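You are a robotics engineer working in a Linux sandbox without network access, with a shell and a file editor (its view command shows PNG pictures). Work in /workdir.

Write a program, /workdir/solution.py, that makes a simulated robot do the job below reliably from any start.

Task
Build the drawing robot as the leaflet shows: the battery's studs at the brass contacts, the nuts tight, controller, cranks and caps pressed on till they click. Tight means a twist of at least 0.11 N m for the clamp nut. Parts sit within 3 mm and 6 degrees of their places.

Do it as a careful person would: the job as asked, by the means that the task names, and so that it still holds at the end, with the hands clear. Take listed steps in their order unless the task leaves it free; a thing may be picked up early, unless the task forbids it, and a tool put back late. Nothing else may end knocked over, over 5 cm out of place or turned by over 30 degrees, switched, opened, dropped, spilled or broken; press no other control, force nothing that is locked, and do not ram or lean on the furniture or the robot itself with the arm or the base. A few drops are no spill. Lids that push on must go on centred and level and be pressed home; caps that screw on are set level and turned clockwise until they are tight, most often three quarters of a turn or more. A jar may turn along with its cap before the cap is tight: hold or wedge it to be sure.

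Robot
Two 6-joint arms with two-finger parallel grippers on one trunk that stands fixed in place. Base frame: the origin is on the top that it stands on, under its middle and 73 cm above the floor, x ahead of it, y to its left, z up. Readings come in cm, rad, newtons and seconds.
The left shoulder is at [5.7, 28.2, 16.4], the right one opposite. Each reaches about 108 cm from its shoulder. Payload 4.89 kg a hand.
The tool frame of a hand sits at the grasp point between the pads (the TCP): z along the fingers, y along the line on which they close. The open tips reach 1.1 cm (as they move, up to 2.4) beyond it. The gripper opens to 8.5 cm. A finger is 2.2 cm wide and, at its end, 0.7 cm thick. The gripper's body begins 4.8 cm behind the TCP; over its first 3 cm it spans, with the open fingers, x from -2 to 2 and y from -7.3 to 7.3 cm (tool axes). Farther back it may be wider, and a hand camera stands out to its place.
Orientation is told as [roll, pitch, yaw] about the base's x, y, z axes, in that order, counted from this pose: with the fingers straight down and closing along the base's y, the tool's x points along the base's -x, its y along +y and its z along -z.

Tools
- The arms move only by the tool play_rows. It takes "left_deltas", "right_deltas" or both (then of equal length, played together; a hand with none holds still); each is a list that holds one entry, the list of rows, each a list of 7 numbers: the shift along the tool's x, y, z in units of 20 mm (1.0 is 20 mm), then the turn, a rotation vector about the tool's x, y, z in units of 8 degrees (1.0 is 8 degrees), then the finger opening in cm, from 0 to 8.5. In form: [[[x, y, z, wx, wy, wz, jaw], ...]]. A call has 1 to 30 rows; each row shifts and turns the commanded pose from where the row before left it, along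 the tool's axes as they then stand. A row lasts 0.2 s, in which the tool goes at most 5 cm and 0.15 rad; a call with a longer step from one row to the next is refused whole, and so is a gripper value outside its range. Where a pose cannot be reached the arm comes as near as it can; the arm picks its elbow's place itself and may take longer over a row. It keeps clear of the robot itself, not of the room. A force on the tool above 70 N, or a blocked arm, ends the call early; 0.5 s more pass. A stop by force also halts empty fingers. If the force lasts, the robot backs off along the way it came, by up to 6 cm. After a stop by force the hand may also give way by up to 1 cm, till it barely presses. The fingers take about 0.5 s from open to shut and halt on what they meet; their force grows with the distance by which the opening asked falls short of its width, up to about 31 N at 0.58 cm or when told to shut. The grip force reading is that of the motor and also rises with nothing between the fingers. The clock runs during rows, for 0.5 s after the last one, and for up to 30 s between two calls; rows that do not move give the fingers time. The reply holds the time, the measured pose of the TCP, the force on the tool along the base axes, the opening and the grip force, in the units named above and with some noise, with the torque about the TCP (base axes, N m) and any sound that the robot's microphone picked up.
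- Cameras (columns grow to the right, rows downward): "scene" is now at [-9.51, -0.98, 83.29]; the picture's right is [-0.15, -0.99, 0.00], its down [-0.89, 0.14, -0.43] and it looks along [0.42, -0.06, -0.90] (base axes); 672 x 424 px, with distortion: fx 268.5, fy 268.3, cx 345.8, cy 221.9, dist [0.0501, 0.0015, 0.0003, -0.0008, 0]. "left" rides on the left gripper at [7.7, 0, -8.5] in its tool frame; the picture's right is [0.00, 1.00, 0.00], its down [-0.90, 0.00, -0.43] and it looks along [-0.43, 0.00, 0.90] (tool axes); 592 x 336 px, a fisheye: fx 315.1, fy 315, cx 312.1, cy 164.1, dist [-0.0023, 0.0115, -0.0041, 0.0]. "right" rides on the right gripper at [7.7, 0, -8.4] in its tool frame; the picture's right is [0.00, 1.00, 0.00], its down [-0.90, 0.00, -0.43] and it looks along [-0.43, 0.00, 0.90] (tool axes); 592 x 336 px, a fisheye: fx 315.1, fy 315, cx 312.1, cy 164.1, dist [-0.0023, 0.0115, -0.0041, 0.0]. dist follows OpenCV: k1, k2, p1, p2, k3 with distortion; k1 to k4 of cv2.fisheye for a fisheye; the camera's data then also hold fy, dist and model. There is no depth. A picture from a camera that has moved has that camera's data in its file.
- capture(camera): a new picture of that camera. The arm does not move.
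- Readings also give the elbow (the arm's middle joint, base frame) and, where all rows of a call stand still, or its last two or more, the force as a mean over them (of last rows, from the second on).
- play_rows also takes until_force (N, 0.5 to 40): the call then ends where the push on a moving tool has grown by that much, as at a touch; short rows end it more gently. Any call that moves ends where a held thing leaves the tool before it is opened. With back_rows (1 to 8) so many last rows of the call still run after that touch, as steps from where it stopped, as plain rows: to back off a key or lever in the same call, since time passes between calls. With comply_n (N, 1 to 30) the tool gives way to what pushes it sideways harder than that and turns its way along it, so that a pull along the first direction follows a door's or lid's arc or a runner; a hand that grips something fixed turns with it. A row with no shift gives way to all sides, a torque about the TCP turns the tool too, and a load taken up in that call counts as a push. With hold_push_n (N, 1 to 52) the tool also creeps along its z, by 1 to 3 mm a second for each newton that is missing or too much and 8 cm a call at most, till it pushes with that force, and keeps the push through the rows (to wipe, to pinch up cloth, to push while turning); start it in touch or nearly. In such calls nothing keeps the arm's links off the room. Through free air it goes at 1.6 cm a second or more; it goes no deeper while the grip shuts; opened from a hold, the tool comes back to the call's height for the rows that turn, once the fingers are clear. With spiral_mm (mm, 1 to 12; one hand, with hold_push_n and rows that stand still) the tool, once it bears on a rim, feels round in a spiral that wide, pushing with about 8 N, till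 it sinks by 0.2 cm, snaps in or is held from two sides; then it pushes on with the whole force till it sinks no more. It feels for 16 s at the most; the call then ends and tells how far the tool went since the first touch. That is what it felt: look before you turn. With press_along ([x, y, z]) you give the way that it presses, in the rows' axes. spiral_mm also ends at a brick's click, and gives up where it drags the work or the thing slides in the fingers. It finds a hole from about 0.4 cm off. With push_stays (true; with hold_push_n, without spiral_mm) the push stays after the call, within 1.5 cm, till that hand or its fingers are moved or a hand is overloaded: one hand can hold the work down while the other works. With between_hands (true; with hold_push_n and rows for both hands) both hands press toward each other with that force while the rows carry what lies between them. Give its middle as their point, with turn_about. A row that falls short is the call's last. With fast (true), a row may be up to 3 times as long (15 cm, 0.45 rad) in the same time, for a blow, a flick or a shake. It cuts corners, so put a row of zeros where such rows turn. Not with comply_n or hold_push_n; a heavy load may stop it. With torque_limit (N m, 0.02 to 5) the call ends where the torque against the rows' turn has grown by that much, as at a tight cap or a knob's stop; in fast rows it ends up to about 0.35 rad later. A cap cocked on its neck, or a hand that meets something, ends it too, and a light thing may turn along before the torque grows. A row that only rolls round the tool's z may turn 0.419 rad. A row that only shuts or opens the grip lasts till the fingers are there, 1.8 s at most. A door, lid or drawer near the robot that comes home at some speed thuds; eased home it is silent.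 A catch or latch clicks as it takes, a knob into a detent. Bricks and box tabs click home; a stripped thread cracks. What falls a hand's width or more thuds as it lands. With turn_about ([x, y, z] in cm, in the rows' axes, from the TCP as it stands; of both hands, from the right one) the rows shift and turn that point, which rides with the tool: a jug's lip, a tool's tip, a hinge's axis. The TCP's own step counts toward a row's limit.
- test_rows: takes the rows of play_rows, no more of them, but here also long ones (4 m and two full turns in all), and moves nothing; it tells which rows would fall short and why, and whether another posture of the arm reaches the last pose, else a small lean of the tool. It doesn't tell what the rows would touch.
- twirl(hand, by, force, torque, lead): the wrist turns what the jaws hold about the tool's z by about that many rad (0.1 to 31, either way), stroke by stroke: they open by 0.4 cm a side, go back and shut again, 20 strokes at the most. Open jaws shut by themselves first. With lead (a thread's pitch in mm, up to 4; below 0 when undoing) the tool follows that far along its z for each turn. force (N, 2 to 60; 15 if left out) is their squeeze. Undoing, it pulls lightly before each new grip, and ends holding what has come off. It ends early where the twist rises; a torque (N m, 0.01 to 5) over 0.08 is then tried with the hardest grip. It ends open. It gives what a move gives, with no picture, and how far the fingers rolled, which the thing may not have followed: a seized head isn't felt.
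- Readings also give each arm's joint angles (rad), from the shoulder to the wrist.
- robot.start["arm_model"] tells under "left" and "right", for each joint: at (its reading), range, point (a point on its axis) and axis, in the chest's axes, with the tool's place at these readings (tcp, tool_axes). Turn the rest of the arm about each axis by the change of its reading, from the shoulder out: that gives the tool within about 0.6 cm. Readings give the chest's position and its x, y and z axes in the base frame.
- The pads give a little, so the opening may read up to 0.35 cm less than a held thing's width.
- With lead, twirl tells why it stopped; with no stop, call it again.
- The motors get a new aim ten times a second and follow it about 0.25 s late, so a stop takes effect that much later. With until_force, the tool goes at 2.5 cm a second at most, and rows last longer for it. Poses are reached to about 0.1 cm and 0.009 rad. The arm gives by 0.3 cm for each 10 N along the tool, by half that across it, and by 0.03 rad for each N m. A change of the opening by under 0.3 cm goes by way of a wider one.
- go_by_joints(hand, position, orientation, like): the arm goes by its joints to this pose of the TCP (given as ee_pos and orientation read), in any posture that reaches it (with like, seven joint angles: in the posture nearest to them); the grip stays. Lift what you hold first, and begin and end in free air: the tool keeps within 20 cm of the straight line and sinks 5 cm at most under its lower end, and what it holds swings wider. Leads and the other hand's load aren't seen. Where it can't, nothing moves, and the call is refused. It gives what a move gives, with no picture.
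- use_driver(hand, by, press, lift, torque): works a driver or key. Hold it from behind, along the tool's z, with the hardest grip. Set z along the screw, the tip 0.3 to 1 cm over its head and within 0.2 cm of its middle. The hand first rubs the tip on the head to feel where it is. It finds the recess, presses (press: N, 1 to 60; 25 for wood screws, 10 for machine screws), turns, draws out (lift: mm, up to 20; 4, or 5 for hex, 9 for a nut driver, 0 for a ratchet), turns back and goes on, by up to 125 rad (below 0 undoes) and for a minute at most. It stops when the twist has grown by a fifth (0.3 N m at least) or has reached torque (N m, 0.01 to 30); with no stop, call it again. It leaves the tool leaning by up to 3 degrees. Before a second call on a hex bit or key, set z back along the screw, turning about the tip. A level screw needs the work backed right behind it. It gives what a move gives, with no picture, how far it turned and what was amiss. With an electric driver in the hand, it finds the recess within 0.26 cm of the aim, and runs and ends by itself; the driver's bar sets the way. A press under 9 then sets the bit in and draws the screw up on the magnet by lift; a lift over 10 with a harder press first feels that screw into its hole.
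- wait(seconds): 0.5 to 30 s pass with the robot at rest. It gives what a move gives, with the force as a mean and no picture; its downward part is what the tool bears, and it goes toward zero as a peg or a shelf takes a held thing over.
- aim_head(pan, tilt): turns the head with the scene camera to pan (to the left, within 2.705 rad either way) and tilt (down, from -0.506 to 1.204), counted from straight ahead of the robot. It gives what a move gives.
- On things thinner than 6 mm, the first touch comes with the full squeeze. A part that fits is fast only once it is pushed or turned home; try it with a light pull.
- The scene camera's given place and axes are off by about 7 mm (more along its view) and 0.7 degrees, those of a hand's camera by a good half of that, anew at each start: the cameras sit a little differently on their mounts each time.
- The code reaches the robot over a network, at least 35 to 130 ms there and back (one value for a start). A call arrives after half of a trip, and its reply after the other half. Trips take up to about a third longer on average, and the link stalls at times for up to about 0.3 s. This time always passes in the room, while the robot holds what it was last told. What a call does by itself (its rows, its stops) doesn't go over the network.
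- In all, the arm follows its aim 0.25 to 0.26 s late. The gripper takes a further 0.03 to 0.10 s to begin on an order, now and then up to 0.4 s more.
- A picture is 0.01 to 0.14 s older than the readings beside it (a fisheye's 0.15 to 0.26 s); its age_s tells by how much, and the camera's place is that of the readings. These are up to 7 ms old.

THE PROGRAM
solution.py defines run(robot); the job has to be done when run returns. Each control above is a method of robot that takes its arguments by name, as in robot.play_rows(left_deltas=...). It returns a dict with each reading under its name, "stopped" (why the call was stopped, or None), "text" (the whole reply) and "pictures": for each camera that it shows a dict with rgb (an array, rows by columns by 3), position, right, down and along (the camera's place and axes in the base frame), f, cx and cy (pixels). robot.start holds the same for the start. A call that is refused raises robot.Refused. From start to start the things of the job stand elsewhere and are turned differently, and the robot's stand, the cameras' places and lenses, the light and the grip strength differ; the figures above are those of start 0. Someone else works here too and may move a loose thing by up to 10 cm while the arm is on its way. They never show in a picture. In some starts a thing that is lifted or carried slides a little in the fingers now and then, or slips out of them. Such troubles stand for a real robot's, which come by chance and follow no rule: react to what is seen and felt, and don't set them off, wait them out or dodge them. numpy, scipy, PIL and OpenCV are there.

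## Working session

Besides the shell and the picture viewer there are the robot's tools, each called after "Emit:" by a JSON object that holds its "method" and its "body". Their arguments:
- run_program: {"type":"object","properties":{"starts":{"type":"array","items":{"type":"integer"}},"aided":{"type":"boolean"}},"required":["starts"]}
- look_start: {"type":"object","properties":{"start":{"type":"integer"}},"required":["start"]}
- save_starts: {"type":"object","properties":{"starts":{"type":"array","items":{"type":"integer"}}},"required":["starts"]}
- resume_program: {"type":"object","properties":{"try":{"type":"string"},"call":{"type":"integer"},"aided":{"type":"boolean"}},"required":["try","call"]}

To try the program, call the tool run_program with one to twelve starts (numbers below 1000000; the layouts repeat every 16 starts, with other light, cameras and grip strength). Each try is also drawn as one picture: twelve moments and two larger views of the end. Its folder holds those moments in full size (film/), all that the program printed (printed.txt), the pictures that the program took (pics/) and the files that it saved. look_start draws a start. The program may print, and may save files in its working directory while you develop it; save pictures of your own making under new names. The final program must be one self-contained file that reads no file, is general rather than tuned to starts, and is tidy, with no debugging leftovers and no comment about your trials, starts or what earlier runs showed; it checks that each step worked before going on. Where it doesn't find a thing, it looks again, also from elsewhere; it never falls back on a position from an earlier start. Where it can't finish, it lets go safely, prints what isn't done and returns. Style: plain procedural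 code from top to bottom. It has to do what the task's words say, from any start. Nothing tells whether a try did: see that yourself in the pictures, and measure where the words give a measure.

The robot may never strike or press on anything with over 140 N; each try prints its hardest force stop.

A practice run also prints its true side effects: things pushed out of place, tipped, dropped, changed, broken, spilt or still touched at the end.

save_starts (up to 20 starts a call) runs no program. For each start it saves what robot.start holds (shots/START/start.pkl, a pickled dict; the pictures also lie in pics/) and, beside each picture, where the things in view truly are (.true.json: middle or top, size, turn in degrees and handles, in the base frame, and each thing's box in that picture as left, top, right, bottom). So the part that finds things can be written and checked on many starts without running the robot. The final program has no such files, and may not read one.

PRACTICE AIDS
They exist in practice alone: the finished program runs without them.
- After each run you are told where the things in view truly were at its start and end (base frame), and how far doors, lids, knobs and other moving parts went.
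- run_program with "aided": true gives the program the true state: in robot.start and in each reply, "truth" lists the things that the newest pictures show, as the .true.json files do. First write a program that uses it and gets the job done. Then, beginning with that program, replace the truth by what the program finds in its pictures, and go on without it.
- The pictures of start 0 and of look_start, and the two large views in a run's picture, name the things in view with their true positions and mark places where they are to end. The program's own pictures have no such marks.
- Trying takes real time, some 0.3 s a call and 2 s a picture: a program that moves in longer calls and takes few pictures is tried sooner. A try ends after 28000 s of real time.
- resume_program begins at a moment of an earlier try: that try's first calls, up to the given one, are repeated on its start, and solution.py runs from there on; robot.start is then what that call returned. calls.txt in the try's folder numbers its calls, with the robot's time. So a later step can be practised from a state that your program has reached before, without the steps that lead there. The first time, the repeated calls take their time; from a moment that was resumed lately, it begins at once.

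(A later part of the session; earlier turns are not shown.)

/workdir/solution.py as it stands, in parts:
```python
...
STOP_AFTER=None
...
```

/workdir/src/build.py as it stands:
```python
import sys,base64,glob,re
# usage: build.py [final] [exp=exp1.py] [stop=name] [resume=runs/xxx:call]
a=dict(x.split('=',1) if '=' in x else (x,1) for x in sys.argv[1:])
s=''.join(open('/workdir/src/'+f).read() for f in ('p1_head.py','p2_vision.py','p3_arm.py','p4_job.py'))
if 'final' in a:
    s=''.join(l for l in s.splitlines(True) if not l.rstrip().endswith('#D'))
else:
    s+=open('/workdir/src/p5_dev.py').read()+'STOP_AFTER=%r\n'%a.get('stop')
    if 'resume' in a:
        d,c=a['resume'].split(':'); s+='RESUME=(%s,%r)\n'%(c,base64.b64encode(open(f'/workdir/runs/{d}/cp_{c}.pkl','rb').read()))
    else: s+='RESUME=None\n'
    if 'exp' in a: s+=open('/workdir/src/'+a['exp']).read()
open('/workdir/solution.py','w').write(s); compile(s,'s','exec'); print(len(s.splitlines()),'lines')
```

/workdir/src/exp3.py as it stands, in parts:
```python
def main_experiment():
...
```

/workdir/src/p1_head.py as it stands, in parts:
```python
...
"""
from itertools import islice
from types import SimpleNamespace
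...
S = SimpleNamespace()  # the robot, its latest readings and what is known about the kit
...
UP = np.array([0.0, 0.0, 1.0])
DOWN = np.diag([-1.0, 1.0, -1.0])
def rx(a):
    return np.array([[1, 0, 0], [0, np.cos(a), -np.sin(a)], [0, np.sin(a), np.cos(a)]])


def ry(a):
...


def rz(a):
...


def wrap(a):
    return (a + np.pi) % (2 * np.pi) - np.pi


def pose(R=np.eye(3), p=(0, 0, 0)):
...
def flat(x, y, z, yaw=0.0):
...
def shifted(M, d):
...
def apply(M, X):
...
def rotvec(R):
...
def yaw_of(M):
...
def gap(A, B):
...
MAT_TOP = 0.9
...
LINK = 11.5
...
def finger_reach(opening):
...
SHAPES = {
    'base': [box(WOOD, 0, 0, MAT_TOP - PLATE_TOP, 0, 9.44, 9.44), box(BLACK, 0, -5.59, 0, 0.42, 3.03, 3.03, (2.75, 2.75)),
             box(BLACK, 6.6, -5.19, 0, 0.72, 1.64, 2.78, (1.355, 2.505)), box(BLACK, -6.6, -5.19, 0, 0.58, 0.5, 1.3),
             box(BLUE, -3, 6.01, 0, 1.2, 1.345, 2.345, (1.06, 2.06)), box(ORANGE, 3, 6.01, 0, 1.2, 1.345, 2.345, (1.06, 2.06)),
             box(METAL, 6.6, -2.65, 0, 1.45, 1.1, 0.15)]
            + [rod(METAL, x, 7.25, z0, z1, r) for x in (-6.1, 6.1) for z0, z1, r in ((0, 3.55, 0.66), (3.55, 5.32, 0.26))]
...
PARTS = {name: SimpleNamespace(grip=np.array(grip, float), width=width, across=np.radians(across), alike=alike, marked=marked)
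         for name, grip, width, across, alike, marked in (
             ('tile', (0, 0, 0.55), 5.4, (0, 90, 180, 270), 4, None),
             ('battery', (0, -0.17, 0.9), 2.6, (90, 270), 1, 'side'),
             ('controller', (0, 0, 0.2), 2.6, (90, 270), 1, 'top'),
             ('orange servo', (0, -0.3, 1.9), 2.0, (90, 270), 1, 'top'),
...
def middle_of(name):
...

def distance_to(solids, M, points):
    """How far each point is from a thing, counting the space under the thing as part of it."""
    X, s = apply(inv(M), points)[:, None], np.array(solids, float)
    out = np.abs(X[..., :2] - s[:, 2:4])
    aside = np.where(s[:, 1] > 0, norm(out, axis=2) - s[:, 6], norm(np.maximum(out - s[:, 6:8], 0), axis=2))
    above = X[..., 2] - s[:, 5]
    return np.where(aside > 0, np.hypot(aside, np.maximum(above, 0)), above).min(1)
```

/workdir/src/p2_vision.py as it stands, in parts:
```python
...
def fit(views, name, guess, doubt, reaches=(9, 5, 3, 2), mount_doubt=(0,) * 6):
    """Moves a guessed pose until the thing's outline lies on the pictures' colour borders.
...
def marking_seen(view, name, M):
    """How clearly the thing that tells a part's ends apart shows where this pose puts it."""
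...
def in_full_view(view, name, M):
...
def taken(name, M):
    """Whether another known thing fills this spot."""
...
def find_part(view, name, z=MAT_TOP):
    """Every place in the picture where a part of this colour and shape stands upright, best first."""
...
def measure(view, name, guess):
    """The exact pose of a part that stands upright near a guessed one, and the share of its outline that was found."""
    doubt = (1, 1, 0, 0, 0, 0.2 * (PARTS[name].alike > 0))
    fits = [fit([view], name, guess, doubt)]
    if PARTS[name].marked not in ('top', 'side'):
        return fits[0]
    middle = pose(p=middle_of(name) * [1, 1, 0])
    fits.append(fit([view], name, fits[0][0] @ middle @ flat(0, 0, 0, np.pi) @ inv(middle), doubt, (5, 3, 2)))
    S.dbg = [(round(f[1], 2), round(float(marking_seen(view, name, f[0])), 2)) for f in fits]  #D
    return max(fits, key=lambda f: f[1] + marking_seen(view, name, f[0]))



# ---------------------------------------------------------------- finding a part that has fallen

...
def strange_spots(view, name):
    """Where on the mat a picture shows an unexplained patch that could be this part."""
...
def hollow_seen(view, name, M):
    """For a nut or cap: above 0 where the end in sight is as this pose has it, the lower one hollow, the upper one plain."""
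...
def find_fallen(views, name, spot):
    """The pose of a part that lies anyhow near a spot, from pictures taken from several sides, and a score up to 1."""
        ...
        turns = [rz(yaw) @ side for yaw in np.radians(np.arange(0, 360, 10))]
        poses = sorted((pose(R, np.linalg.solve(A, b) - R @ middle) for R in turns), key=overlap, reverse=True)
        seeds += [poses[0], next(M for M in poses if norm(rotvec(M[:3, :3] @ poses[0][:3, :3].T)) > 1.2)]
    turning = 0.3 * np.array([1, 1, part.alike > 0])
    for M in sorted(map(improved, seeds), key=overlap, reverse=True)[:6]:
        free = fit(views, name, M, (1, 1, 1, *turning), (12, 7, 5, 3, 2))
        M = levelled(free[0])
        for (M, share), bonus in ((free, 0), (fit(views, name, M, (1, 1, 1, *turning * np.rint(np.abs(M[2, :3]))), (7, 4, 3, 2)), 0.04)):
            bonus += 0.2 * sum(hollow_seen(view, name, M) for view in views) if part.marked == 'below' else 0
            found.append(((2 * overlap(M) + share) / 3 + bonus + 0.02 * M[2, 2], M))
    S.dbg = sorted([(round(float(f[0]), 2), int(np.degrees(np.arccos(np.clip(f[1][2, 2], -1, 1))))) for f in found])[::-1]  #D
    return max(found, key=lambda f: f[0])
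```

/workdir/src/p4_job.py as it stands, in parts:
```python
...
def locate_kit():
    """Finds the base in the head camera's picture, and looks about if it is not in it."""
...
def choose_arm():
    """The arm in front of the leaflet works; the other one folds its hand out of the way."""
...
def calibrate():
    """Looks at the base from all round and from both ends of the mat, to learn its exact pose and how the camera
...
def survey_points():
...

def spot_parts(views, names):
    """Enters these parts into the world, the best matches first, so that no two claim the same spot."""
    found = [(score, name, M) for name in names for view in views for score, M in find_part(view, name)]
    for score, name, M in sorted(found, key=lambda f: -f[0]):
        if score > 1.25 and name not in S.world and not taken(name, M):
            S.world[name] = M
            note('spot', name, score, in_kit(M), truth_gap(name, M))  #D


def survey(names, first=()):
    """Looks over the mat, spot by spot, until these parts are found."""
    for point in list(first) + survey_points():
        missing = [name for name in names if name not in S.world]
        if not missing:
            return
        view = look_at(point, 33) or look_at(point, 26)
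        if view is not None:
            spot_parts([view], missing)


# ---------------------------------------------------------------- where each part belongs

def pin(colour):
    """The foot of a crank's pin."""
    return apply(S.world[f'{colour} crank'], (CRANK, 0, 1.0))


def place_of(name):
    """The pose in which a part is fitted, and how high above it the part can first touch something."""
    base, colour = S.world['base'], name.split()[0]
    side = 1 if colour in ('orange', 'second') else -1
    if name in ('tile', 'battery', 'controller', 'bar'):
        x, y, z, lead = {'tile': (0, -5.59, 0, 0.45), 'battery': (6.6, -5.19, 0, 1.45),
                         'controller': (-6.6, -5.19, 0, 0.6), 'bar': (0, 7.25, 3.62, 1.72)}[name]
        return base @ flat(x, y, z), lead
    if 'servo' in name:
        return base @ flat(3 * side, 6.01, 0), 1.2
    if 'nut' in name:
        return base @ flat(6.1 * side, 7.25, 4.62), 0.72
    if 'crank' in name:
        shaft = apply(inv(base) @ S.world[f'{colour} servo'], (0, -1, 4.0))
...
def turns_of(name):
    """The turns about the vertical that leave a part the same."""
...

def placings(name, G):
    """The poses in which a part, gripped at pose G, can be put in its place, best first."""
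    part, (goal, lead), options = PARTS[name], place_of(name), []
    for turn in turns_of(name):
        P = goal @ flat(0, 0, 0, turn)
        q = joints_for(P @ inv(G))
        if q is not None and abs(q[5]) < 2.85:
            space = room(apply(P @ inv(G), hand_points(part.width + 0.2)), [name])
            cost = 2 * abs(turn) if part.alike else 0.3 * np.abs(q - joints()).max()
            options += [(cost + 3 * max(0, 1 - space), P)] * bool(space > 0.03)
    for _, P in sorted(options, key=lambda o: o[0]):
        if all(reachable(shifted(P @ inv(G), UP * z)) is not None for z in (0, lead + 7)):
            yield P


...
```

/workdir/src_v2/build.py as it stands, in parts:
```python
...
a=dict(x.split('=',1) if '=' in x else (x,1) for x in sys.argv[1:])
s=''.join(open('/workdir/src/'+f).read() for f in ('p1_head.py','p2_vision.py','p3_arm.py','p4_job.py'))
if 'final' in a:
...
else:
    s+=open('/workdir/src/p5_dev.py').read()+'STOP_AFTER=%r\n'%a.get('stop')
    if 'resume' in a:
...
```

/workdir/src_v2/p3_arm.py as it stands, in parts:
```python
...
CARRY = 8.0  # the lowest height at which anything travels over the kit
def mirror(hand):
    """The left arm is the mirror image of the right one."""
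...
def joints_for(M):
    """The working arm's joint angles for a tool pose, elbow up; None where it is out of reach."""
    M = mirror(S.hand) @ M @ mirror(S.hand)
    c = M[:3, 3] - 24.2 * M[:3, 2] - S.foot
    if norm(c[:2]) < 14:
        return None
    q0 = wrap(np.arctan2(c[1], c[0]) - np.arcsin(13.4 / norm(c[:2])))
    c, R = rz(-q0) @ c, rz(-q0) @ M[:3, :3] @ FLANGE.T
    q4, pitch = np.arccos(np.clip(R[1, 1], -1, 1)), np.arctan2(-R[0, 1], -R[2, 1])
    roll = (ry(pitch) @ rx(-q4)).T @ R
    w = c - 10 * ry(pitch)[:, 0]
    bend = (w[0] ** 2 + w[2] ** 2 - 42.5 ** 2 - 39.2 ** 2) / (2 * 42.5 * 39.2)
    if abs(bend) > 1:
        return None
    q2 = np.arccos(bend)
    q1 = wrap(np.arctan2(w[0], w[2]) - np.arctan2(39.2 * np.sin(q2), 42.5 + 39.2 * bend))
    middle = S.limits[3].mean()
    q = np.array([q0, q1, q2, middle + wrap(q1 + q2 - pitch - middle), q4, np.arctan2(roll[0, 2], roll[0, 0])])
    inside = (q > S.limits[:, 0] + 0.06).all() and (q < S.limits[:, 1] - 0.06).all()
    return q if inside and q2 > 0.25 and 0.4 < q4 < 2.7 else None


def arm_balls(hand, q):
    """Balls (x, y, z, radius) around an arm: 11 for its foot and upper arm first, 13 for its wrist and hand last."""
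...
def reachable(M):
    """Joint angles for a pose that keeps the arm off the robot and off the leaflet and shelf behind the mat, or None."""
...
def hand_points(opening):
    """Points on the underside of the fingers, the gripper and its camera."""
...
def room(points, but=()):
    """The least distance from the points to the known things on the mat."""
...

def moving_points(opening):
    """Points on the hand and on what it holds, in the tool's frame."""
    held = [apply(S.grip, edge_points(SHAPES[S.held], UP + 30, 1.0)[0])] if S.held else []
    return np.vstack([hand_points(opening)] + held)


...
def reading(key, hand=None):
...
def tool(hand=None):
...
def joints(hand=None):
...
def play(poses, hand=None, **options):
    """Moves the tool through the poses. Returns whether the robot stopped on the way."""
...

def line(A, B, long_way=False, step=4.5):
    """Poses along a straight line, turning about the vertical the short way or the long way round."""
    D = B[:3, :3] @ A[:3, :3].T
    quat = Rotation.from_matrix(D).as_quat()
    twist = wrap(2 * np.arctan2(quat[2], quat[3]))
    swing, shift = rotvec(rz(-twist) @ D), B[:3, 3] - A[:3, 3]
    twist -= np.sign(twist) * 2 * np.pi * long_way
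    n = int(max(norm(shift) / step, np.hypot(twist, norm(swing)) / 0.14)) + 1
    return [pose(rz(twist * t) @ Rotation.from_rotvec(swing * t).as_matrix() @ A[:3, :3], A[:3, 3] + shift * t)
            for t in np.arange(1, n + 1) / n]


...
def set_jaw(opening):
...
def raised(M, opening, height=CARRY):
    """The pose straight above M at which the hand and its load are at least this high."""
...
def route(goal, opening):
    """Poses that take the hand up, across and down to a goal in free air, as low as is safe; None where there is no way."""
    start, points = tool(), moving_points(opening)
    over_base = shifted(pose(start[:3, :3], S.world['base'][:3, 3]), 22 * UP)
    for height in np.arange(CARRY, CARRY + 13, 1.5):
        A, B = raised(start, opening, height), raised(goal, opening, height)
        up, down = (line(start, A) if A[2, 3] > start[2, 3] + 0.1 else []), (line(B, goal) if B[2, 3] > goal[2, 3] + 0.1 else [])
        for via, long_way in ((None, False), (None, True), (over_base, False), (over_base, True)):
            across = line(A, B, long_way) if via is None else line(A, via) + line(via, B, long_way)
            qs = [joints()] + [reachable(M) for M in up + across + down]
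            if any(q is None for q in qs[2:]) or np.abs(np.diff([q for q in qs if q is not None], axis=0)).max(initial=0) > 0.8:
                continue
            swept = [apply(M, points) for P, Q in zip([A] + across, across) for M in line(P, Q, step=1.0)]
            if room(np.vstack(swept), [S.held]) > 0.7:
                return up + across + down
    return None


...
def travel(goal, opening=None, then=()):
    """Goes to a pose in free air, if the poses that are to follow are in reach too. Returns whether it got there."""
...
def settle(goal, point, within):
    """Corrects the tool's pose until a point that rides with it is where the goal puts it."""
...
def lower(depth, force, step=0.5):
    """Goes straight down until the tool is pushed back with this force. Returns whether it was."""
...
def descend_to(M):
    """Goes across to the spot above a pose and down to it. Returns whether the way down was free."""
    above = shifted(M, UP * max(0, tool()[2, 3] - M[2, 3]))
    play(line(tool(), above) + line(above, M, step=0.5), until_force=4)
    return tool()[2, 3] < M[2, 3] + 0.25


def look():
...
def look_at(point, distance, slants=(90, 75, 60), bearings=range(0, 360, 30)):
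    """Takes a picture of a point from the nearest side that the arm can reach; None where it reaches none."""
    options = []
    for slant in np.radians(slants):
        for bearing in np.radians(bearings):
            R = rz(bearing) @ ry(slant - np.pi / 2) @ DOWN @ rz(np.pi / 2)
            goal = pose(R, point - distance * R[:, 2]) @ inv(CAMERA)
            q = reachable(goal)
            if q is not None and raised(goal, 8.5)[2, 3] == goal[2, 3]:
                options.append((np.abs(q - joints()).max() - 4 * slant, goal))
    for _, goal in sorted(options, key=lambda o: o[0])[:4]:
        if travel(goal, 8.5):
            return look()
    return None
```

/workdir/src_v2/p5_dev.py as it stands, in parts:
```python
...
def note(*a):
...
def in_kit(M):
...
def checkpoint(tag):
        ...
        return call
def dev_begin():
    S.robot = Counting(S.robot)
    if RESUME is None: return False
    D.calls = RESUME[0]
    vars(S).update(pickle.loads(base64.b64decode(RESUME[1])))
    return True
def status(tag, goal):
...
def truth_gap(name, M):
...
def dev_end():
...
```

```bash
cd /workdir && rm -rf src_v3a && cp -r src src_v3a && cd src && python3 - <<'EOF'
import re
def sub(f, a, b, n=1):
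    s=open(f).read(); assert s.count(a)>=1,(f,a); open(f,'w').write(s.replace(a,b) if n==0 else s.replace(a,b,n))
sub('p1_head.py','from itertools import islice','from itertools import islice, product')
sub('p1_head.py','''def distance_to(solids, M, points):
    """How far each point is from a thing, counting the space under the thing as part of it."""''','''def surface(name):
    """Points all over a part."""
    t, points = np.radians(np.arange(0, 360, 9)), []
    for _, is_round, x, y, z0, z1, a, b, _, _ in SHAPES[name]:
        ring = np.c_[np.cos(t), np.sin(t)]
        ring = ring if is_round else ring / np.abs(ring).max(1, keepdims=True)
        points += [np.c_[ring * (a, b) + (x, y), np.full(len(t), z)] for z in np.linspace(z0, z1, int((z1 - z0) / 0.6) + 2)]
    return np.vstack(points)


def distance_to(solids, M, points):
    """How far each point is from a thing, counting the space under an upright thing as part of it."""''')
sub('p1_head.py','''    above = X[..., 2] - s[:, 5]
''','''    above = X[..., 2] - s[:, 5] if M[2, 2] > 0.9 else np.maximum(X[..., 2] - s[:, 5], s[:, 4] - X[..., 2])
''')
sub('p3_arm.py','return q if inside and q2 > 0.25 and 0.4 < q4 < 2.7 else None','return q if inside and 0.25 < q2 < 2.76 and 0.4 < q4 < 2.7 else None')
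sub('p3_arm.py','''def moving_points(opening):''','''def wrist_clear(M):
    """Whether the arm reaches a pose with its wrist well away from the things on the mat."""
    q = reachable(M)
    return q is not None and room(arm_balls(S.hand, q)[-17:-5, :3]) > 5


def moving_points(opening):''')
sub('p3_arm.py','''    start, points = tool(), moving_points(opening)
''','''    start, points, step = tool(), moving_points(opening), 2.5 if S.held else 4.5
''')
sub('p3_arm.py','''        up, down = (line(start, A) if A[2, 3] > start[2, 3] + 0.1 else []), (line(B, goal) if B[2, 3] > goal[2, 3] + 0.1 else [])
''','''        up, down = (line(P, Q, step) if abs(P[2, 3] - Q[2, 3]) > 0.1 else [] for P, Q in ((start, A), (B, goal)))
''')
sub('p3_arm.py','across = line(A, B, long_way) if via is None else line(A, via) + line(via, B, long_way)','across = line(A, B, step, long_way) if via is None else line(A, via, step) + line(via, B, step, long_way)')
sub('p3_arm.py','def line(A, B, long_way=False, step=4.5):','def line(A, B, step=4.5, long_way=False):')
sub('p3_arm.py','''    play(line(tool(), above) + line(above, M, step=0.5), until_force=4)
    return tool()[2, 3] < M[2, 3] + 0.25''','''    stopped = play(line(tool(), above) + line(above, M, step=0.5), until_force=4)
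    return not stopped or tool()[2, 3] < M[2, 3] + 0.25''')
sub('p3_arm.py','''            if q is not None and raised(goal, 8.5)[2, 3] == goal[2, 3]:''','''            hand = apply(goal, hand_points(8.5))
            if q is not None and hand[:, 2].min() > CARRY and room(hand) > 2:''')
sub('p2_vision.py','''    return max(fits, key=lambda f: f[1] + marking_seen(view, name, f[0]))



''','''    return max(fits, key=lambda f: f[1] + marking_seen(view, name, f[0]))


''')
sub('p2_vision.py','''            bonus += 0.2 * sum(hollow_seen(view, name, M) for view in views) if part.marked == 'below' else 0
''','''            bonus += 0.2 * sum(hollow_seen(view, name, M) for view in views) if part.marked == 'below' else 0
            bonus -= 0.15 * np.clip(room(apply(M, body), [name]), 0, 0.5)
''')
s=open('p4_job.py').read()
head=s[:s.index('def spot_parts')]
places=s[s.index('# ---------------------------------------------------------------- where each part belongs'):s.index('def placings')]
open('p4_job.py','w').write(head+'''def spot_parts(views, names):
    """Enters these parts into the world, the best matches first, so that no two claim the same spot."""
    found = [(score, name, M) for name in names for view in views for score, M in find_part(view, name)]
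    for score, name, M in sorted(found, key=lambda f: -f[0]):
        if score > 1.25 and name not in S.world and not taken(name, M):
            S.world[name] = M
            note('spot', name, score, in_kit(M), truth_gap(name, M))  #D


def overviews():
    """Pictures of the spot where a part went missing, if one did, and then of the whole mat."""
    for point in [S.last_seen] * (S.last_seen is not None) + survey_points():
        view = look_at(point, 33) or look_at(point, 26)
        if view is not None:
            yield view


def survey(names):
    """Looks over the mat until these parts are found standing on it."""
    views = overviews()
    while (missing := [name for name in names if name not in S.world]) and (view := next(views, None)):
        spot_parts([view], missing)


def recheck_loose_parts(view):
    """Finds again the waiting parts that a picture shows to have left their spots."""
    moved = [name for name, M in S.world.items() if name in PARTS and name not in S.done
             and in_full_view(view, name, M) and measure(view, name, M)[1] < 0.35]
    if moved: note('!!!! moved', moved)  #D
    for name in moved:
        del S.world[name]
    spot_parts([view], moved)


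def side_views(point):
    """Close pictures of a point from three sides."""
    bearings = np.degrees(yaw_of(tool())) + 45 + np.array([0, -25, 25])
    views = [look_at(point, 20, (62,), bearings + turn) or look_at(point, 23, (70, 55), bearings * 2 - bearings[0] + turn)
             for turn in (0, 120, 240)]
    return [view for view in views if view]


def search(name):
    """Looks for a part that may lie anywhere and anyhow."""
    tried, best = [], (0.45, None)
    for view in overviews():
        recheck_loose_parts(view)
        for spot in strange_spots(view, name)[:3]:
            if best[0] < 0.62 and all(norm(spot - other) > 2 for other in tried):
                tried.append(spot)
                views = side_views(spot)
                found = find_fallen(views + [view] * (len(views) < 3), name, spot)
                note('search', name, len(views), found[0], *([] if found[1] is None else [in_kit(found[1]), S.dbg[:4], truth_gap(name, found[1])]))  #D
                best = max(best, found, key=lambda f: f[0])
        if best[0] > 0.55:
            break
    if best[1] is None:
        raise RuntimeError(f'the {name} was not found')
    P = best[1]
    upright = P[2, 2] > 0.99 and apply(P, middle_of(name))[2] < MAT_TOP + middle_of(name)[2] + 0.35
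    S.world[name] = flat(*P[:2, 3], MAT_TOP, yaw_of(P)) if upright else P


def forget(name, fallen=True):
    """Gives up what was known of a part's pose, so that it is looked for again."""
    S.last_seen, S.fallen = apply(S.world.pop(name), middle_of(name)), S.fallen or fallen


'''+places+'''def placings(name, G, least_room):
    """The poses in which a part, gripped at pose G, can be put in its place, best first."""
    part, (goal, lead), options = PARTS[name], place_of(name), []
    for turn in turns_of(name):
        P = goal @ flat(0, 0, 0, turn)
        q = joints_for(P @ inv(G))
        if q is not None and abs(q[5]) < 2.85:
            space = room(apply(P @ inv(G), hand_points(part.width + 0.2)), [name])
            cost = 2 * abs(turn) if part.alike else 0.3 * np.abs(q - joints()).max()
            options += [(cost + 3 * max(0, 1 - space), P)] * bool(space > least_room)
    for _, P in sorted(options, key=lambda o: o[0]):
        if wrist_clear(P @ inv(G)) and reachable(shifted(P @ inv(G), UP * (lead + 7))) is not None:
            yield P


# ---------------------------------------------------------------- picking up

def held_pose():
    return tool() @ S.grip


def holding():
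    """Whether the part is still between the fingers; one that is not will be looked for."""
    if S.held and reading('opening') < 0.35:
        note('!!!! LOST', S.held, reading('opening'), in_kit(held_pose()))  #D
        S.last_seen, S.fallen, S.held = held_pose()[:3, 3] * [1, 1, 0] + 3 * UP, True, None
    return S.held is not None


def grasps(name, P):
    """Ways to grip a part that stands at pose P, best first: the tool's pose, and whether it can be fitted with that grip."""
    part, options = PARTS[name], []
    opening = min(part.width + 1.6, 8.5)
    leans = [(0, 0)] + [(s * a, 0) for a in (7, 12, 18, 25, 33) for s in (-1, 1)]
    leans += [(0, s * a) for a in (6, 9, 13, 20) for s in (-1, 1) if part.alike]
    for yaw in yaw_of(P) + (part.across if part.alike else turns_of(name)):
        for pitch, roll in np.radians(leans):
            R = rz(yaw) @ DOWN @ ry(pitch) @ rx(roll)
            low = UP * (1.1 * abs(np.sin(pitch)) + (opening / 2 + 0.7) * abs(np.sin(roll)) * 0.8)
            M = pose(R, apply(P, part.grip) + low - R[:, 2] * finger_reach(part.width))
            q = joints_for(shifted(M, UP * (CARRY - MAT_TOP)))
            if q is not None:
                cost = 8 * abs(pitch) + 8 * abs(roll) + 5 * bool(roll) + 0.2 * np.abs(q - joints()).max() + 3 * max(0, 0.45 - q[2])
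                options.append((cost, M, not roll, False))
    while options:
        options.sort(key=lambda o: -o[0])
        cost, M, direct, checked = options.pop()
        if checked:
            yield M, direct
        elif reachable(M) is not None and reachable(shifted(M, UP * (CARRY - MAT_TOP))) is not None:
            points = apply(M, hand_points(opening))
            space = room(points, [name, 'mat'])
            if space > 0.15 and points[20:, 2].min() > MAT_TOP + 0.3:
                fits = direct and next(placings(name, inv(M) @ P, 0.08), None) is not None
                options.append((cost + 2 * max(0, 1.5 - space) + 5 * (direct and not fits), M, fits, True))


def squared(name, G):
    """A part's pose in the tool's frame after the pads have centred it and turned it to lie flat on them."""
    part = PARTS[name]
    point, R = apply(G, part.grip), G[:3, :3]
    if part.alike:
        k = np.abs(R[1, :2]).argmax()
        R = R @ rz(np.arctan(R[1, 1] / R[1, 0]) if k == 0 else -np.arctan(R[1, 0] / R[1, 1]))
    return pose(R, point * [1, 0, 1] - R @ part.grip)


def measure_grip():
    """Measures how the part sits between the fingers, in which it may have slid."""
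    view, name = look(), S.held
    P, turn = view.tool @ S.grip, 0.02 * (PARTS[name].alike > 0)
    M, share = fit([view], name, P, (0.02, 0.02, 0.04 if turn else 0.12, 0.002, 0.002, turn))
    slid, slid_share = fit([view], name, P, (0.3, 0.3, 0.3, 0.06, 0.06, turn), (18, 12, 7, 4, 3, 2))
    d, f = inv(P) @ M, inv(P) @ slid  #D
    note('grip', '%.2f' % share, (S.grip[:3, :3] @ d[:3, 3]).round(2), 'free %.2f' % slid_share, (S.grip[:3, :3] @ f[:3, 3]).round(2), (S.grip[:3, :3] @ rotvec(f[:3, :3])).round(2), truth_gap(name, M))  #D
    if share < 0.55 and slid_share > share + 0.2:
        note('!!!! slid')  #D
        M, share = slid, slid_share
    if share > 0.4:
        S.grip = inv(view.tool) @ M


def pick(name):
    """Takes a part that stands on the mat. Returns whether it is held so that it can be fitted."""
    part, known = PARTS[name], S.world[name]
    opening = min(part.width + 1.6, 8.5)
    for M, direct in islice(grasps(name, known), 80):
        if travel(shifted(M, UP * (CARRY - MAT_TOP)), min(opening + 1, 8.5), [shifted(M, -0.3 * UP)]):
            break
    else:
        return pick_anyhow(name)
    note('grasp', name, direct, 'lean %.0f' % np.degrees(np.arccos(-M[2, 2])), 'dir %.0f' % np.degrees(yaw_of(inv(S.world['base']) @ M)))  #D
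    view = look()
    P, share = measure(view, name, known)
    note('measured', share, in_kit(P), truth_gap(name, P))  #D
    if share < 0.45 and not S.fallen:
        forget(name, False)
        spot_parts([view], [name])
        return False
    S.world[name] = P = P if share >= 0.45 else known
    if gap(P, known) > 0.6 or abs(wrap(yaw_of(P) - yaw_of(known))) > 0.1:
        return False
    S.jaw, M = opening, P @ inv(known) @ M
    if descend_to(M):
        settle(M, (0, 0, 2), 0.15)
        set_jaw(0)
        note('closed', reading('opening'), reading('grip_force'), reading('contact_force'))  #D
        if -0.45 < reading('opening') - part.width < 0.25:
            S.held, S.grip = name, squared(name, inv(tool()) @ S.world.pop(name))
            if name == 'pen':
                S.world['pen stand'] = P
            measure_grip()
            return direct
        set_jaw(opening)
    note('!!!! not gripped', tool()[2, 3] - M[2, 3])  #D
    forget(name)
    return False


def attitude(body, axis, width):
    """How to hold the hand so that it sets a part down as nearly upright as can be, given the part's points and its
    own upward axis in the tool's frame. Returns a cost, and which way is then up in that frame."""
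    hand, turn = hand_points(width + 0.6), Rotation.align_vectors([-UP], [axis])[0].as_rotvec()
    share = np.linspace(0, 1, 31)
    ups, lean = Rotation.from_rotvec(share[:, None] * turn).apply(axis), (1 - share) * norm(turn)
    fall = (body @ ups.T).min(0) - (hand @ ups.T - 0.7 * (hand[:, 2:] < 0)).min(0)
    cost = share * norm(turn) + 0.35 * np.maximum(fall, 0) + 0.2 * lean ** 2 + 9 * (lean > 1)
    return cost.min(), ups[cost.argmin()]


def way_out(y):
    """The steepest way up from between two pads that close along y."""
    return (UP - y * y[2]) / norm(UP - y * y[2])


def any_grasps(name, P):
    """Ways to grip a part that lies anyhow, first those that let it be set upright: the tool's pose before and in
    the grip, the part's width there and the opening to come with."""
    body, axis = apply(P, surface(name)), P[:3, 2]
    point = apply(P, (*PARTS[name].grip[:2], 7.3 if name == 'pen' else middle_of(name)[2]))
    level = np.cross(axis, UP + 1e-6) / norm(np.cross(axis, UP + 1e-6))
    radial = Rotation.from_rotvec(np.outer(np.radians(range(0, 180, 30)), axis)).apply(level)
    options = []
    for y in [s * c for c in (P[:3, :3].T if PARTS[name].alike else [axis, *radial]) for s in (1, -1) if abs(c[2]) < 0.72]:
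        for pitch, depth, aside in product(np.radians((0, 15, -15, 30, -30, 42, -42, 53, -53)), (0.9, 0.55, 0.25), (0, 0.5, -0.5)):
            R = np.c_[np.cross(way_out(y), y), y, -way_out(y)] @ ry(pitch)
            X = (body - point) @ R
            between = X[(np.abs(X[:, 0] - aside) < 1.2) & (X[:, 2] < depth)]
            width = np.ptp(between[:, 1]) if len(between) else 9
            if 0.7 < width < 7.4 and depth - between[:, 2].min() < 5.5:
                tcp = np.array([aside, between[:, 1].min() + width / 2, depth - finger_reach(width)])
                cost = attitude(X - tcp, axis @ R, width)[0] + 0.2 * pitch ** 2 + 0.6 * abs(y[2]) + 0.02 * width + 0.1 * abs(aside) - 0.3 * depth
                options += [(cost + 0.2 * (1.6 - spare), pose(R, point + R @ tcp), depth - between[:, 2].min() + 0.7, width, min(width + spare, 8.5))
                            for spare in (1.6, 0.8)]
    for _, M, back, width, opening in sorted(options, key=lambda o: o[0]):
        before, hand = shifted(M, -back * M[:3, 2]), np.vstack([hand_points(opening), hand_points(width)])
        if joints_for(M) is None or apply(M, hand)[:, 2].min() < MAT_TOP + 0.1:
            continue
        if all(room(apply(Q, hand), [name]) > 0.1 for Q in line(before, M, 1.5)[::-1] + [before]) and wrist_clear(M):
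            if name != 'pen' or next(placings(name, inv(M) @ P, 0.5), None) is not None:
                yield before, M, width, opening


def pick_anyhow(name):
    """Takes a part that has fallen over, or onto something. Only the pen, which cannot stand, is fitted with that grip."""
    for before, M, width, opening in islice(any_grasps(name, S.world[name]), 60):
        if travel(raised(before, opening), opening, [before, M]):
            break
    else:
        raise RuntimeError(f'the {name} lies where the hand cannot grip it')
    note('rescue', name, 'lean %.0f roll %.0f' % (np.degrees(np.arccos(-M[2, 2])), np.degrees(np.arcsin(M[2, 1]))), 'cam', M[2, 0], 'w', width, opening)  #D
    if descend_to(before):
        settle(before, (0, 0, 2), 0.1)
        play(line(tool(), M, 0.4), until_force=3)
        set_jaw(0)
        note('closed', reading('opening'), reading('contact_force'), (inv(M) @ tool())[:3, 3].round(2))  #D
        if reading('opening') > max(0.35, 0.5 * width):
            S.held, S.grip = name, inv(M) @ S.world.pop(name)
            stuck = play(line(tool(), shifted(tool(), 2.5 * way_out(M[:3, 1])), 0.4), until_force=9)
            if holding() and stuck:
                let_go()
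                forget(name)
            if S.held == 'pen':
                measure_grip()
            return S.held == 'pen'
        set_jaw(opening)
        play(line(tool(), before))
    note('!!!! not gripped')  #D
    forget(name)
    return False


def let_go():
    S.world[S.held], S.held = held_pose(), None
    set_jaw(reading('opening') + 0.6)
    clear = shifted(tool(), 3 * way_out(tool()[:3, 1]))
    play(line(tool(), clear) + line(clear, raised(clear, S.jaw)))


def set_down(name):
    """Lays the held part on a free spot of the mat, from which it can be gripped straight."""
    body, opening = apply(S.grip, surface(name)), reading('opening')
    up = attitude(body, S.grip[:3, 2], opening)[1]
    level = Rotation.align_vectors([UP], [tool()[:3, :3] @ up])[0].as_matrix() @ tool()[:3, :3]
    foot, options = apply(mirror(S.hand), S.foot), []
    for turn, x, y in product(np.radians(range(-150, 181, 30)), (-30, -25, -20, -16, 16, 20, 25, 30), (-8, -4, 0, 4, 8)):
        R, spot = rz(turn) @ level, apply(S.world['mat'], (x, y, 0))
        M = pose(R, spot - R @ body.mean(0) * [1, 1, 0] - UP * (body @ up).min())
        options.append((abs(norm((foot - spot)[:2]) - 55) + 6 * abs(turn) + 0.3 * gap(M, tool()), M))
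    for _, M in sorted(options, key=lambda o: o[0]):
        if joints_for(M) is None or room(apply(M, body), ['mat']) < 3.5 or room(apply(M, hand_points(8.5)), ['mat']) < 1:
            continue
        if wrist_clear(M) and travel(raised(M, opening), None, [M]) and holding():
            lower(tool()[2, 3] - M[2, 3] + 2, 3)
            note('set down', name, 'lean %.0f' % np.degrees(np.arccos(-M[2, 2])), 'tilt %.0f' % np.degrees(np.arccos(min(1, held_pose()[2, 2]))), 'z', tool()[2, 3] - M[2, 3], in_kit(held_pose()))  #D
            if holding():
                let_go()
                P = S.world[name]
                S.world[name] = flat(*P[:2, 3], MAT_TOP, yaw_of(P))
                if P[2, 2] < 0.99 or abs(P[2, 3] - MAT_TOP) > 0.5 or name == 'pen':
                    forget(name)
        if not holding():
            return
    raise RuntimeError(f'there is no free spot for the {name}')


# ---------------------------------------------------------------- fitting

def height_over(goal):
    return held_pose()[2, 3] - goal[2, 3]


def seated(goal, lead):
    return height_over(goal) < np.clip(0.55 * lead, 0.25, 0.5)


def feel_for_hole(force):
    """Lets the robot feel round for the hole and push the part in."""
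    play([tool()] * 2, hold_push_n=force, spiral_mm=4, press_along=[float(v) for v in -tool()[2, :3]])


def drop_in(goal, lead):
    """For parts that only have to slide into a frame or over the studs."""
    lower(lead + 0.9, 3)
    status('touch', goal)  #D
    if holding() and not seated(goal, 0.7 * lead):
        feel_for_hole(8)
        status('felt', goal)  #D
        if height_over(goal) > 0.15:
            lower(height_over(goal) + 0.3, 6, 0.25)
            status('down', goal)  #D
    return seated(goal, lead)


def press_on(goal, lead):
    """For parts that click."""
    lower(lead + 0.9, 3, 0.25)
    status('touch', goal)  #D
    for push in (lambda: lower(lead + 0.9, 11, 0.15), lambda: feel_for_hole(25), lambda: lower(lead + 1.5, 32, 0.15)):
        if holding() and 'snap' not in S.heard:
            push()
            status('pushed', goal)  #D
    if holding() and 'snap' in S.heard:
        lower(lead + 0.6, 6, 0.2)
        status('home', goal)  #D
    return 'snap' in S.heard


def screw_on(goal, lead):
    """Sets a nut on its stud and turns it until it is tight. One that jams before it is down is undone again."""
    lower(lead + 0.9, 3, 0.25)
    status('touch', goal)  #D
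    feel_for_hole(6)
    status('felt', goal)  #D
    if not holding() or norm((held_pose() - goal)[:2, 3]) > 0.45:
        return False
    start, turned = tool()[2, 3], 0.0
    while turned < 60 and holding():
        S.reply = S.robot.twirl(hand=S.hand, by=24.0, force=15, torque=0.25, lead=0.8)
        status('twirl', goal)  #D
        turned += max(1.0, float(S.reply['fingers rolled']))
        if 'torque asked for' in S.reply['text']:
            note('turned', turned, start - tool()[2, 3])  #D
            if turned > 20:
                return True
            S.reply = S.robot.twirl(hand=S.hand, by=-turned - 6, force=15, lead=-0.8)
            break
    set_jaw(0)
    return False


def hop_in(over, under, point):
    """Moves the held part from just over a peg or hole onto it; while it lands on the rim, tries again a little aside.

    point, in the tool's frame, is the spot of the part that has to find the peg or hole."""
    ring = [r * np.array([np.cos(a), np.sin(a), 0]) for r, n in ((0, 2), (0.13, 6), (0.26, 10)) for a in np.arange(n) * 2.4]
    for miss in ring:
        settle(shifted(over, miss), point, 0.06)
        start = tool()
        touched = play(line(start, under @ inv(over) @ start, 0.15), until_force=2.5)
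        note('  hop', miss.round(2), touched, (apply(tool(), point) - apply(under, point)).round(2), reading('contact_force'), reading('wrist_torque'))  #D
        if not holding():
            return False
        if not touched or (apply(tool(), point) - apply(under, point))[2] < 0.15:
            return True
        play(line(tool(), start))
    return False


def thread_on(goal, lead):
    """For the spacer and the pen, which have little play."""
    over = shifted(goal, UP * (lead + 0.35)) @ inv(S.grip)
    if not hop_in(over, shifted(over, -UP * (2.0 if S.held == 'pen' else 1.3)), S.grip[:3, 3]):
        return False
    play(line(tool(), shifted(tool(), -UP * (height_over(goal) + 0.3)), 0.3), until_force=4, comply_n=2)
    status('down', goal)  #D
    return height_over(goal) < 0.7


def press_cap_on(goal, lead):
    """Sets a cap on its pin and presses it; if the pads cannot press it hard enough, the shut finger tips do."""
    over = shifted(goal, UP * (lead + 0.35)) @ inv(S.grip)
    if not hop_in(over, shifted(over, -0.85 * UP), S.grip[:3, 3]):
        return False
    lower(height_over(goal) + 0.6, 10, 0.15)
    status('pushed', goal)  #D
    if holding() and 'snap' not in S.heard:
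        name, R = S.held, tool()[:3, :3]
        let_go()
        M = pose(R, apply(goal, (0, 0, 3.6)) - R[:, 2] * finger_reach(0.6))
        S.jaw = 0.6
        play(line(tool(), M) + [M] * 2)
        for force in (12, 20):
            if 'snap' not in S.heard:
                lower(tool()[2, 3] - M[2, 3] + 3.3, force, 0.2)
                note('   thumb', force, (tool()[:3, 3] - M[:3, 3]).round(2) + 2.3 * UP, reading('contact_force'))  #D
        play(line(tool(), raised(shifted(tool(), 3 * UP), S.jaw)))
        if 'snap' not in S.heard:
            forget(name)
    return 'snap' in S.heard


def hang_link(goal, lead):
    """Tilts the link to put its large eye on the loose carriage first, and then its small eye on the pin."""
    pin_top, neck_top = goal[2, 3] + 1.9, S.world['carriage'][2, 3] + 6
    to_large_eye, foot = pose(p=(LINK, 0, 0)), pin(S.held.split()[0])
    large, small = apply(S.grip, (LINK, 0, 0)), S.grip[:3, 3]

    def tilted(z_large, z_small):
        eye = shifted(goal @ to_large_eye, UP * (z_large - goal[2, 3]))
        return eye @ pose(ry((z_small - z_large) / LINK)) @ inv(to_large_eye) @ inv(S.grip)

    if not hop_in(tilted(neck_top + 0.4, pin_top + 1.1), tilted(neck_top - 0.5, pin_top + 0.25), large):
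        return False
    way = (apply(tool(), large) - foot)[:2]
    aim = pose(p=foot) @ flat(0, 0, 0, wrap(np.arctan2(way[1], way[0]) - yaw_of(goal))) @ pose(p=-foot)
    over, under = tilted(neck_top - 0.5, pin_top + 0.25), tilted(neck_top - 0.65, pin_top - 0.5)
    over, under = (aim @ shifted(M, (foot - apply(M, small)) * [1, 1, 0]) for M in (over, under))
    if not hop_in(over, under, small):
        return False
    P = held_pose()
    play(line(tool(), flat(*P[:2, 3], goal[2, 3] + 0.4, yaw_of(P)) @ inv(S.grip), 0.15), until_force=4)
    status('level', goal)  #D
    lower(height_over(goal) + 0.3, 4, 0.25)
    status('down', goal)  #D
    return height_over(goal) < 0.7


def fit_part(name):
    """Carries the held part to its place, fits it and lets it go. Returns whether it went home."""
    lead = place_of(name)[1]
    for goal in islice(placings(name, S.grip, -0.15), 8):
        M = goal @ inv(S.grip)
        if travel(raised(shifted(M, UP * (lead + 1.2)), PARTS[name].width), None, [M]) or not holding():
            break
    else:
        note('!!!! no way')  #D
        return False
    checkpoint(name + ' over')  #D
    method = {'nut': screw_on, 'link': hang_link, 'pen': thread_on, 'spacer': thread_on, 'cap': press_cap_on,
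              'controller': press_on, 'crank': press_on}.get(name.split()[-1], drop_in)
    for turn in (0,) if method is hang_link else (0, 0.012, -0.012):
        if not holding():
            break
        measure_grip()
        S.heard, M = '', shifted(goal @ flat(0, 0, 0, turn) @ inv(S.grip), UP * (lead + 0.35))
        if method is not hang_link and descend_to(M):
            settle(M, S.grip[:3, 3], 0.07)
        if holding() and method(goal, lead):
            if holding():
                let_go()
            S.world.setdefault(name, goal)
            return True
        note('!!!! not home')  #D
        if holding():
            play(line(tool(), shifted(M, 0.9 * UP), 0.5))
    return False


def measure_on_base(views, name, guess):
    """The pose of a part that stands level at a known height, and the share of its outline that was found."""
    return fit(views, name, guess, (0.3, 0.3, 0, 0, 0, 0.05 * (PARTS[name].alike > 0)), (14, 9, 5, 3, 2)[not S.fallen:])


def views_round(point):
    """Pictures of a point on the base from where the hand is and from two sides."""
    S.jaw = 5
    play([tool()] * 2)
    views, ahead = [look()], np.degrees(yaw_of(tool())) + 45
    for bearings in ((0, 15, -15, 180), (90, 75, 105, 270)):
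        views.append(look_at(point + 2 * UP, 17, (58,), ahead + np.array(bearings)) or look_at(point + 2 * UP, 22, (62,), ahead + np.array(bearings)))
    return [view for view in views if view]


def check_part(name):
    """Looks whether a part that was let go is in its place, and notes where exactly. A click or a tight thread
    has already told as much."""
    goal, was, kind = place_of(name)[0], S.world[name], name.split()[-1]
    views = views_round(was[:3, 3])
    M, share = measure_on_base(views, name, flat(*was[:2, 3], goal[2, 3], yaw_of(was)))
    F, share2 = fit(views, name, M, (0.3, 0.3, 0.3, 0.05, 0.05, 0.05 * (PARTS[name].alike > 0)))  #D
    note('placed', name, len(views), '%.2f' % share, in_kit(M), 'gap %.2f' % gap(M, goal), 'free %.2f dz %.2f tilt %.1f' % (share2, apply(F, middle_of(name))[2] - apply(M, middle_of(name))[2], np.degrees(np.arccos(min(1, F[2, 2])))), truth_gap(name, M))  #D
    if kind in ('controller', 'nut', 'crank', 'cap'):
        S.world[name] = M if kind == 'crank' and share > 0.35 else goal
        return True
    if share < 0.4:
        forget(name)
        search(name)
        M = S.world[name]
    if gap(M, goal) > 0.45 or M[2, 2] < 0.995 or abs(M[2, 3] - goal[2, 3]) > 0.35:
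        note('!!!! not in place')  #D
        forget(name)
        return False
    S.world[name] = flat(*M[:2, 3], goal[2, 3], yaw_of(M)) if kind in ('carriage', 'link') else goal
    return kind != 'link' or norm((apply(M, (LINK, 0, 0)) - follow_carriage(views)[:3, 3])[:2]) < 0.5 or forget(name)


def follow_carriage(views):
    """Notes where the carriage stands now."""
    M, share = measure_on_base(views, 'carriage', S.world['carriage'])
    note('  carriage', '%.2f' % share, in_kit(M), truth_gap('carriage', M))  #D
    if share > 0.4:
        S.world['carriage'] = M
    return S.world['carriage']


# ---------------------------------------------------------------- the job

def mount_part(name):
    """Finds, takes, fits and checks one part, and starts over from wherever the part is when something fails."""
    S.last_seen, S.fallen, tried = None, False, False
    for attempt in range(14):
        S.fallen = S.fallen or attempt > 3
        if not S.fallen:
            survey([name])
        if name not in S.world:
            search(name)
        standing = S.world[name][2, 2] > 0.999 and S.world[name][2, 3] == MAT_TOP
        if tried and standing and 'link' in name:
            tried = False
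            if 'orange' in name:
                follow_carriage(views_round(S.world['carriage'][:3, 3]))
            elif not check_part('carriage'):
                mount_part('carriage')
        if pick(name) if standing else pick_anyhow(name):
            tried = True
            if fit_part(name) and check_part(name):
                return
        if holding():
            set_down(name)
    raise RuntimeError(f'the {name} could not be fitted')


def withdraw():
    """Lays down what the hand still holds and takes the hand up, clear of everything."""
    if holding():
        try:
            set_down(S.held)
        except RuntimeError:
            lower(tool()[2, 3] - MAT_TOP, 3)
            let_go()
    poses = line(tool(), raised(tool(), S.jaw, 20), 2)
    play([M for M in poses if reachable(M) is not None])


def run(robot):
    S.robot, S.reply, S.mount, S.world, S.done = robot, robot.start, np.eye(4), {}, []
    S.hand, S.held, S.jaw, S.heard, S.last_seen, S.fallen = None, None, 8.5, '', None, False
    resumed = dev_begin()  #D
    if 'main_experiment' in globals(): return main_experiment()  #D
    try:
        if resumed: raise Resumed  #D
        locate_kit()
        choose_arm()
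        spot_parts(calibrate(), PARTS)
        survey(PARTS)
    except Resumed: pass  #D
    except (RuntimeError, robot.Refused) as trouble: return print('Stopped:', trouble)  #D
    try:  #D
        for name in PARTS:
            if name in S.done: continue  #D
            checkpoint(name)  #D
            mount_part(name)
            S.done.append(name)
            if name == STOP_AFTER: break  #D
    except (RuntimeError, robot.Refused) as trouble:
        print(f'Stopped: {trouble}. Not fitted: {", ".join(name for name in PARTS if name not in S.done)}.')
    if S.hand:
        withdraw()
    dev_end()  #D
''')
sub('p5_dev.py','def dev_begin():','class Resumed(Exception): pass\ndef dev_begin():')
EOF
python3 build.py && python3 -c "import sys; print(sys.version)"
```

```text
1630 lines
3.13.15 (main, Aug  5 2026, 12:25:43) [GCC 15.3.0]
```

```bash
cd /workdir/src && cat > ed.py <<'EOF'
def sub(f, a, b, n=1):
    f='/workdir/src/'+f; s=open(f).read(); assert s.count(a)>=1,(f,a); open(f,'w').write(s.replace(a,b) if n==0 else s.replace(a,b,n))
EOF
python3 - <<'EOF'
from ed import sub
sub('p1_head.py','from itertools import islice, product','from itertools import islice, product, takewhile')
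P='p4_job.py'
sub(P,"S.world[name][2, 3] == MAT_TOP","abs(S.world[name][2, 3] - MAT_TOP) < 0.01")
sub(P,"    S.last_seen, S.fallen, tried = None, False, False\n","    tried = False\n")
sub(P,"            mount_part(name)\n            S.done.append(name)","            S.last_seen, S.fallen = None, False\n            mount_part(name)\n            S.done.append(name)")
sub(P,"float(S.reply['fingers rolled'])","float(S.reply.get('fingers rolled', 0))")
sub(P,"play(line(tool(), shifted(M, 0.9 * UP), 0.5))","play(line(tool(), shifted(M, 0.9 * UP), 0.5), until_force=12)")
sub(P,'''def measure_on_base(views, name, guess):
    """The pose of a part that stands level at a known height, and the share of its outline that was found."""
    return fit(views, name, guess, (0.3, 0.3, 0, 0, 0, 0.05 * (PARTS[name].alike > 0)), (14, 9, 5, 3, 2)[not S.fallen:])


''','')
sub(P,"M, share = measure_on_base(views, name, flat(*was[:2, 3], goal[2, 3], yaw_of(was)))","M, share = fit(views, name, flat(*was[:2, 3], goal[2, 3], yaw_of(was)), (0.3, 0.3, 0, 0, 0, 0.05 * (PARTS[name].alike > 0)))")
sub(P,"M, share = measure_on_base(views, 'carriage', S.world['carriage'])","M, share = fit(views, 'carriage', S.world['carriage'], (0.5, 0.5, 0, 0, 0, 0), (16, 9, 5, 3, 2))")
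sub(P,'''    if gap(M, goal) > 0.45 or M[2, 2] < 0.995 or abs(M[2, 3] - goal[2, 3]) > 0.35:
        note('!!!! not in place')  #D
        forget(name)
        return False
    S.world[name] = flat(*M[:2, 3], goal[2, 3], yaw_of(M)) if kind in ('carriage', 'link') else goal
    return kind != 'link' or norm((apply(M, (LINK, 0, 0)) - follow_carriage(views)[:3, 3])[:2]) < 0.5 or forget(name)
''','''    S.world[name] = flat(*M[:2, 3], goal[2, 3], yaw_of(M)) if kind in ('carriage', 'link') else goal
    coupled = kind != 'link' or gap(M @ flat(LINK, 0, 0), follow_carriage(views)) < 0.5
    if coupled and gap(M, goal) < 0.45 and M[2, 2] > 0.995 and abs(M[2, 3] - goal[2, 3]) < 0.35:
        return True
    note('!!!! not in place')  #D
    forget(name)
    return False
''')
sub(P,'''    poses = line(tool(), raised(tool(), S.jaw, 20), 2)
    play([M for M in poses if reachable(M) is not None])''','''    play(list(takewhile(lambda M: reachable(M) is not None, line(tool(), raised(tool(), S.jaw, 20), 2))))''')
EOF
python3 build.py
```

```text
1626 lines
```

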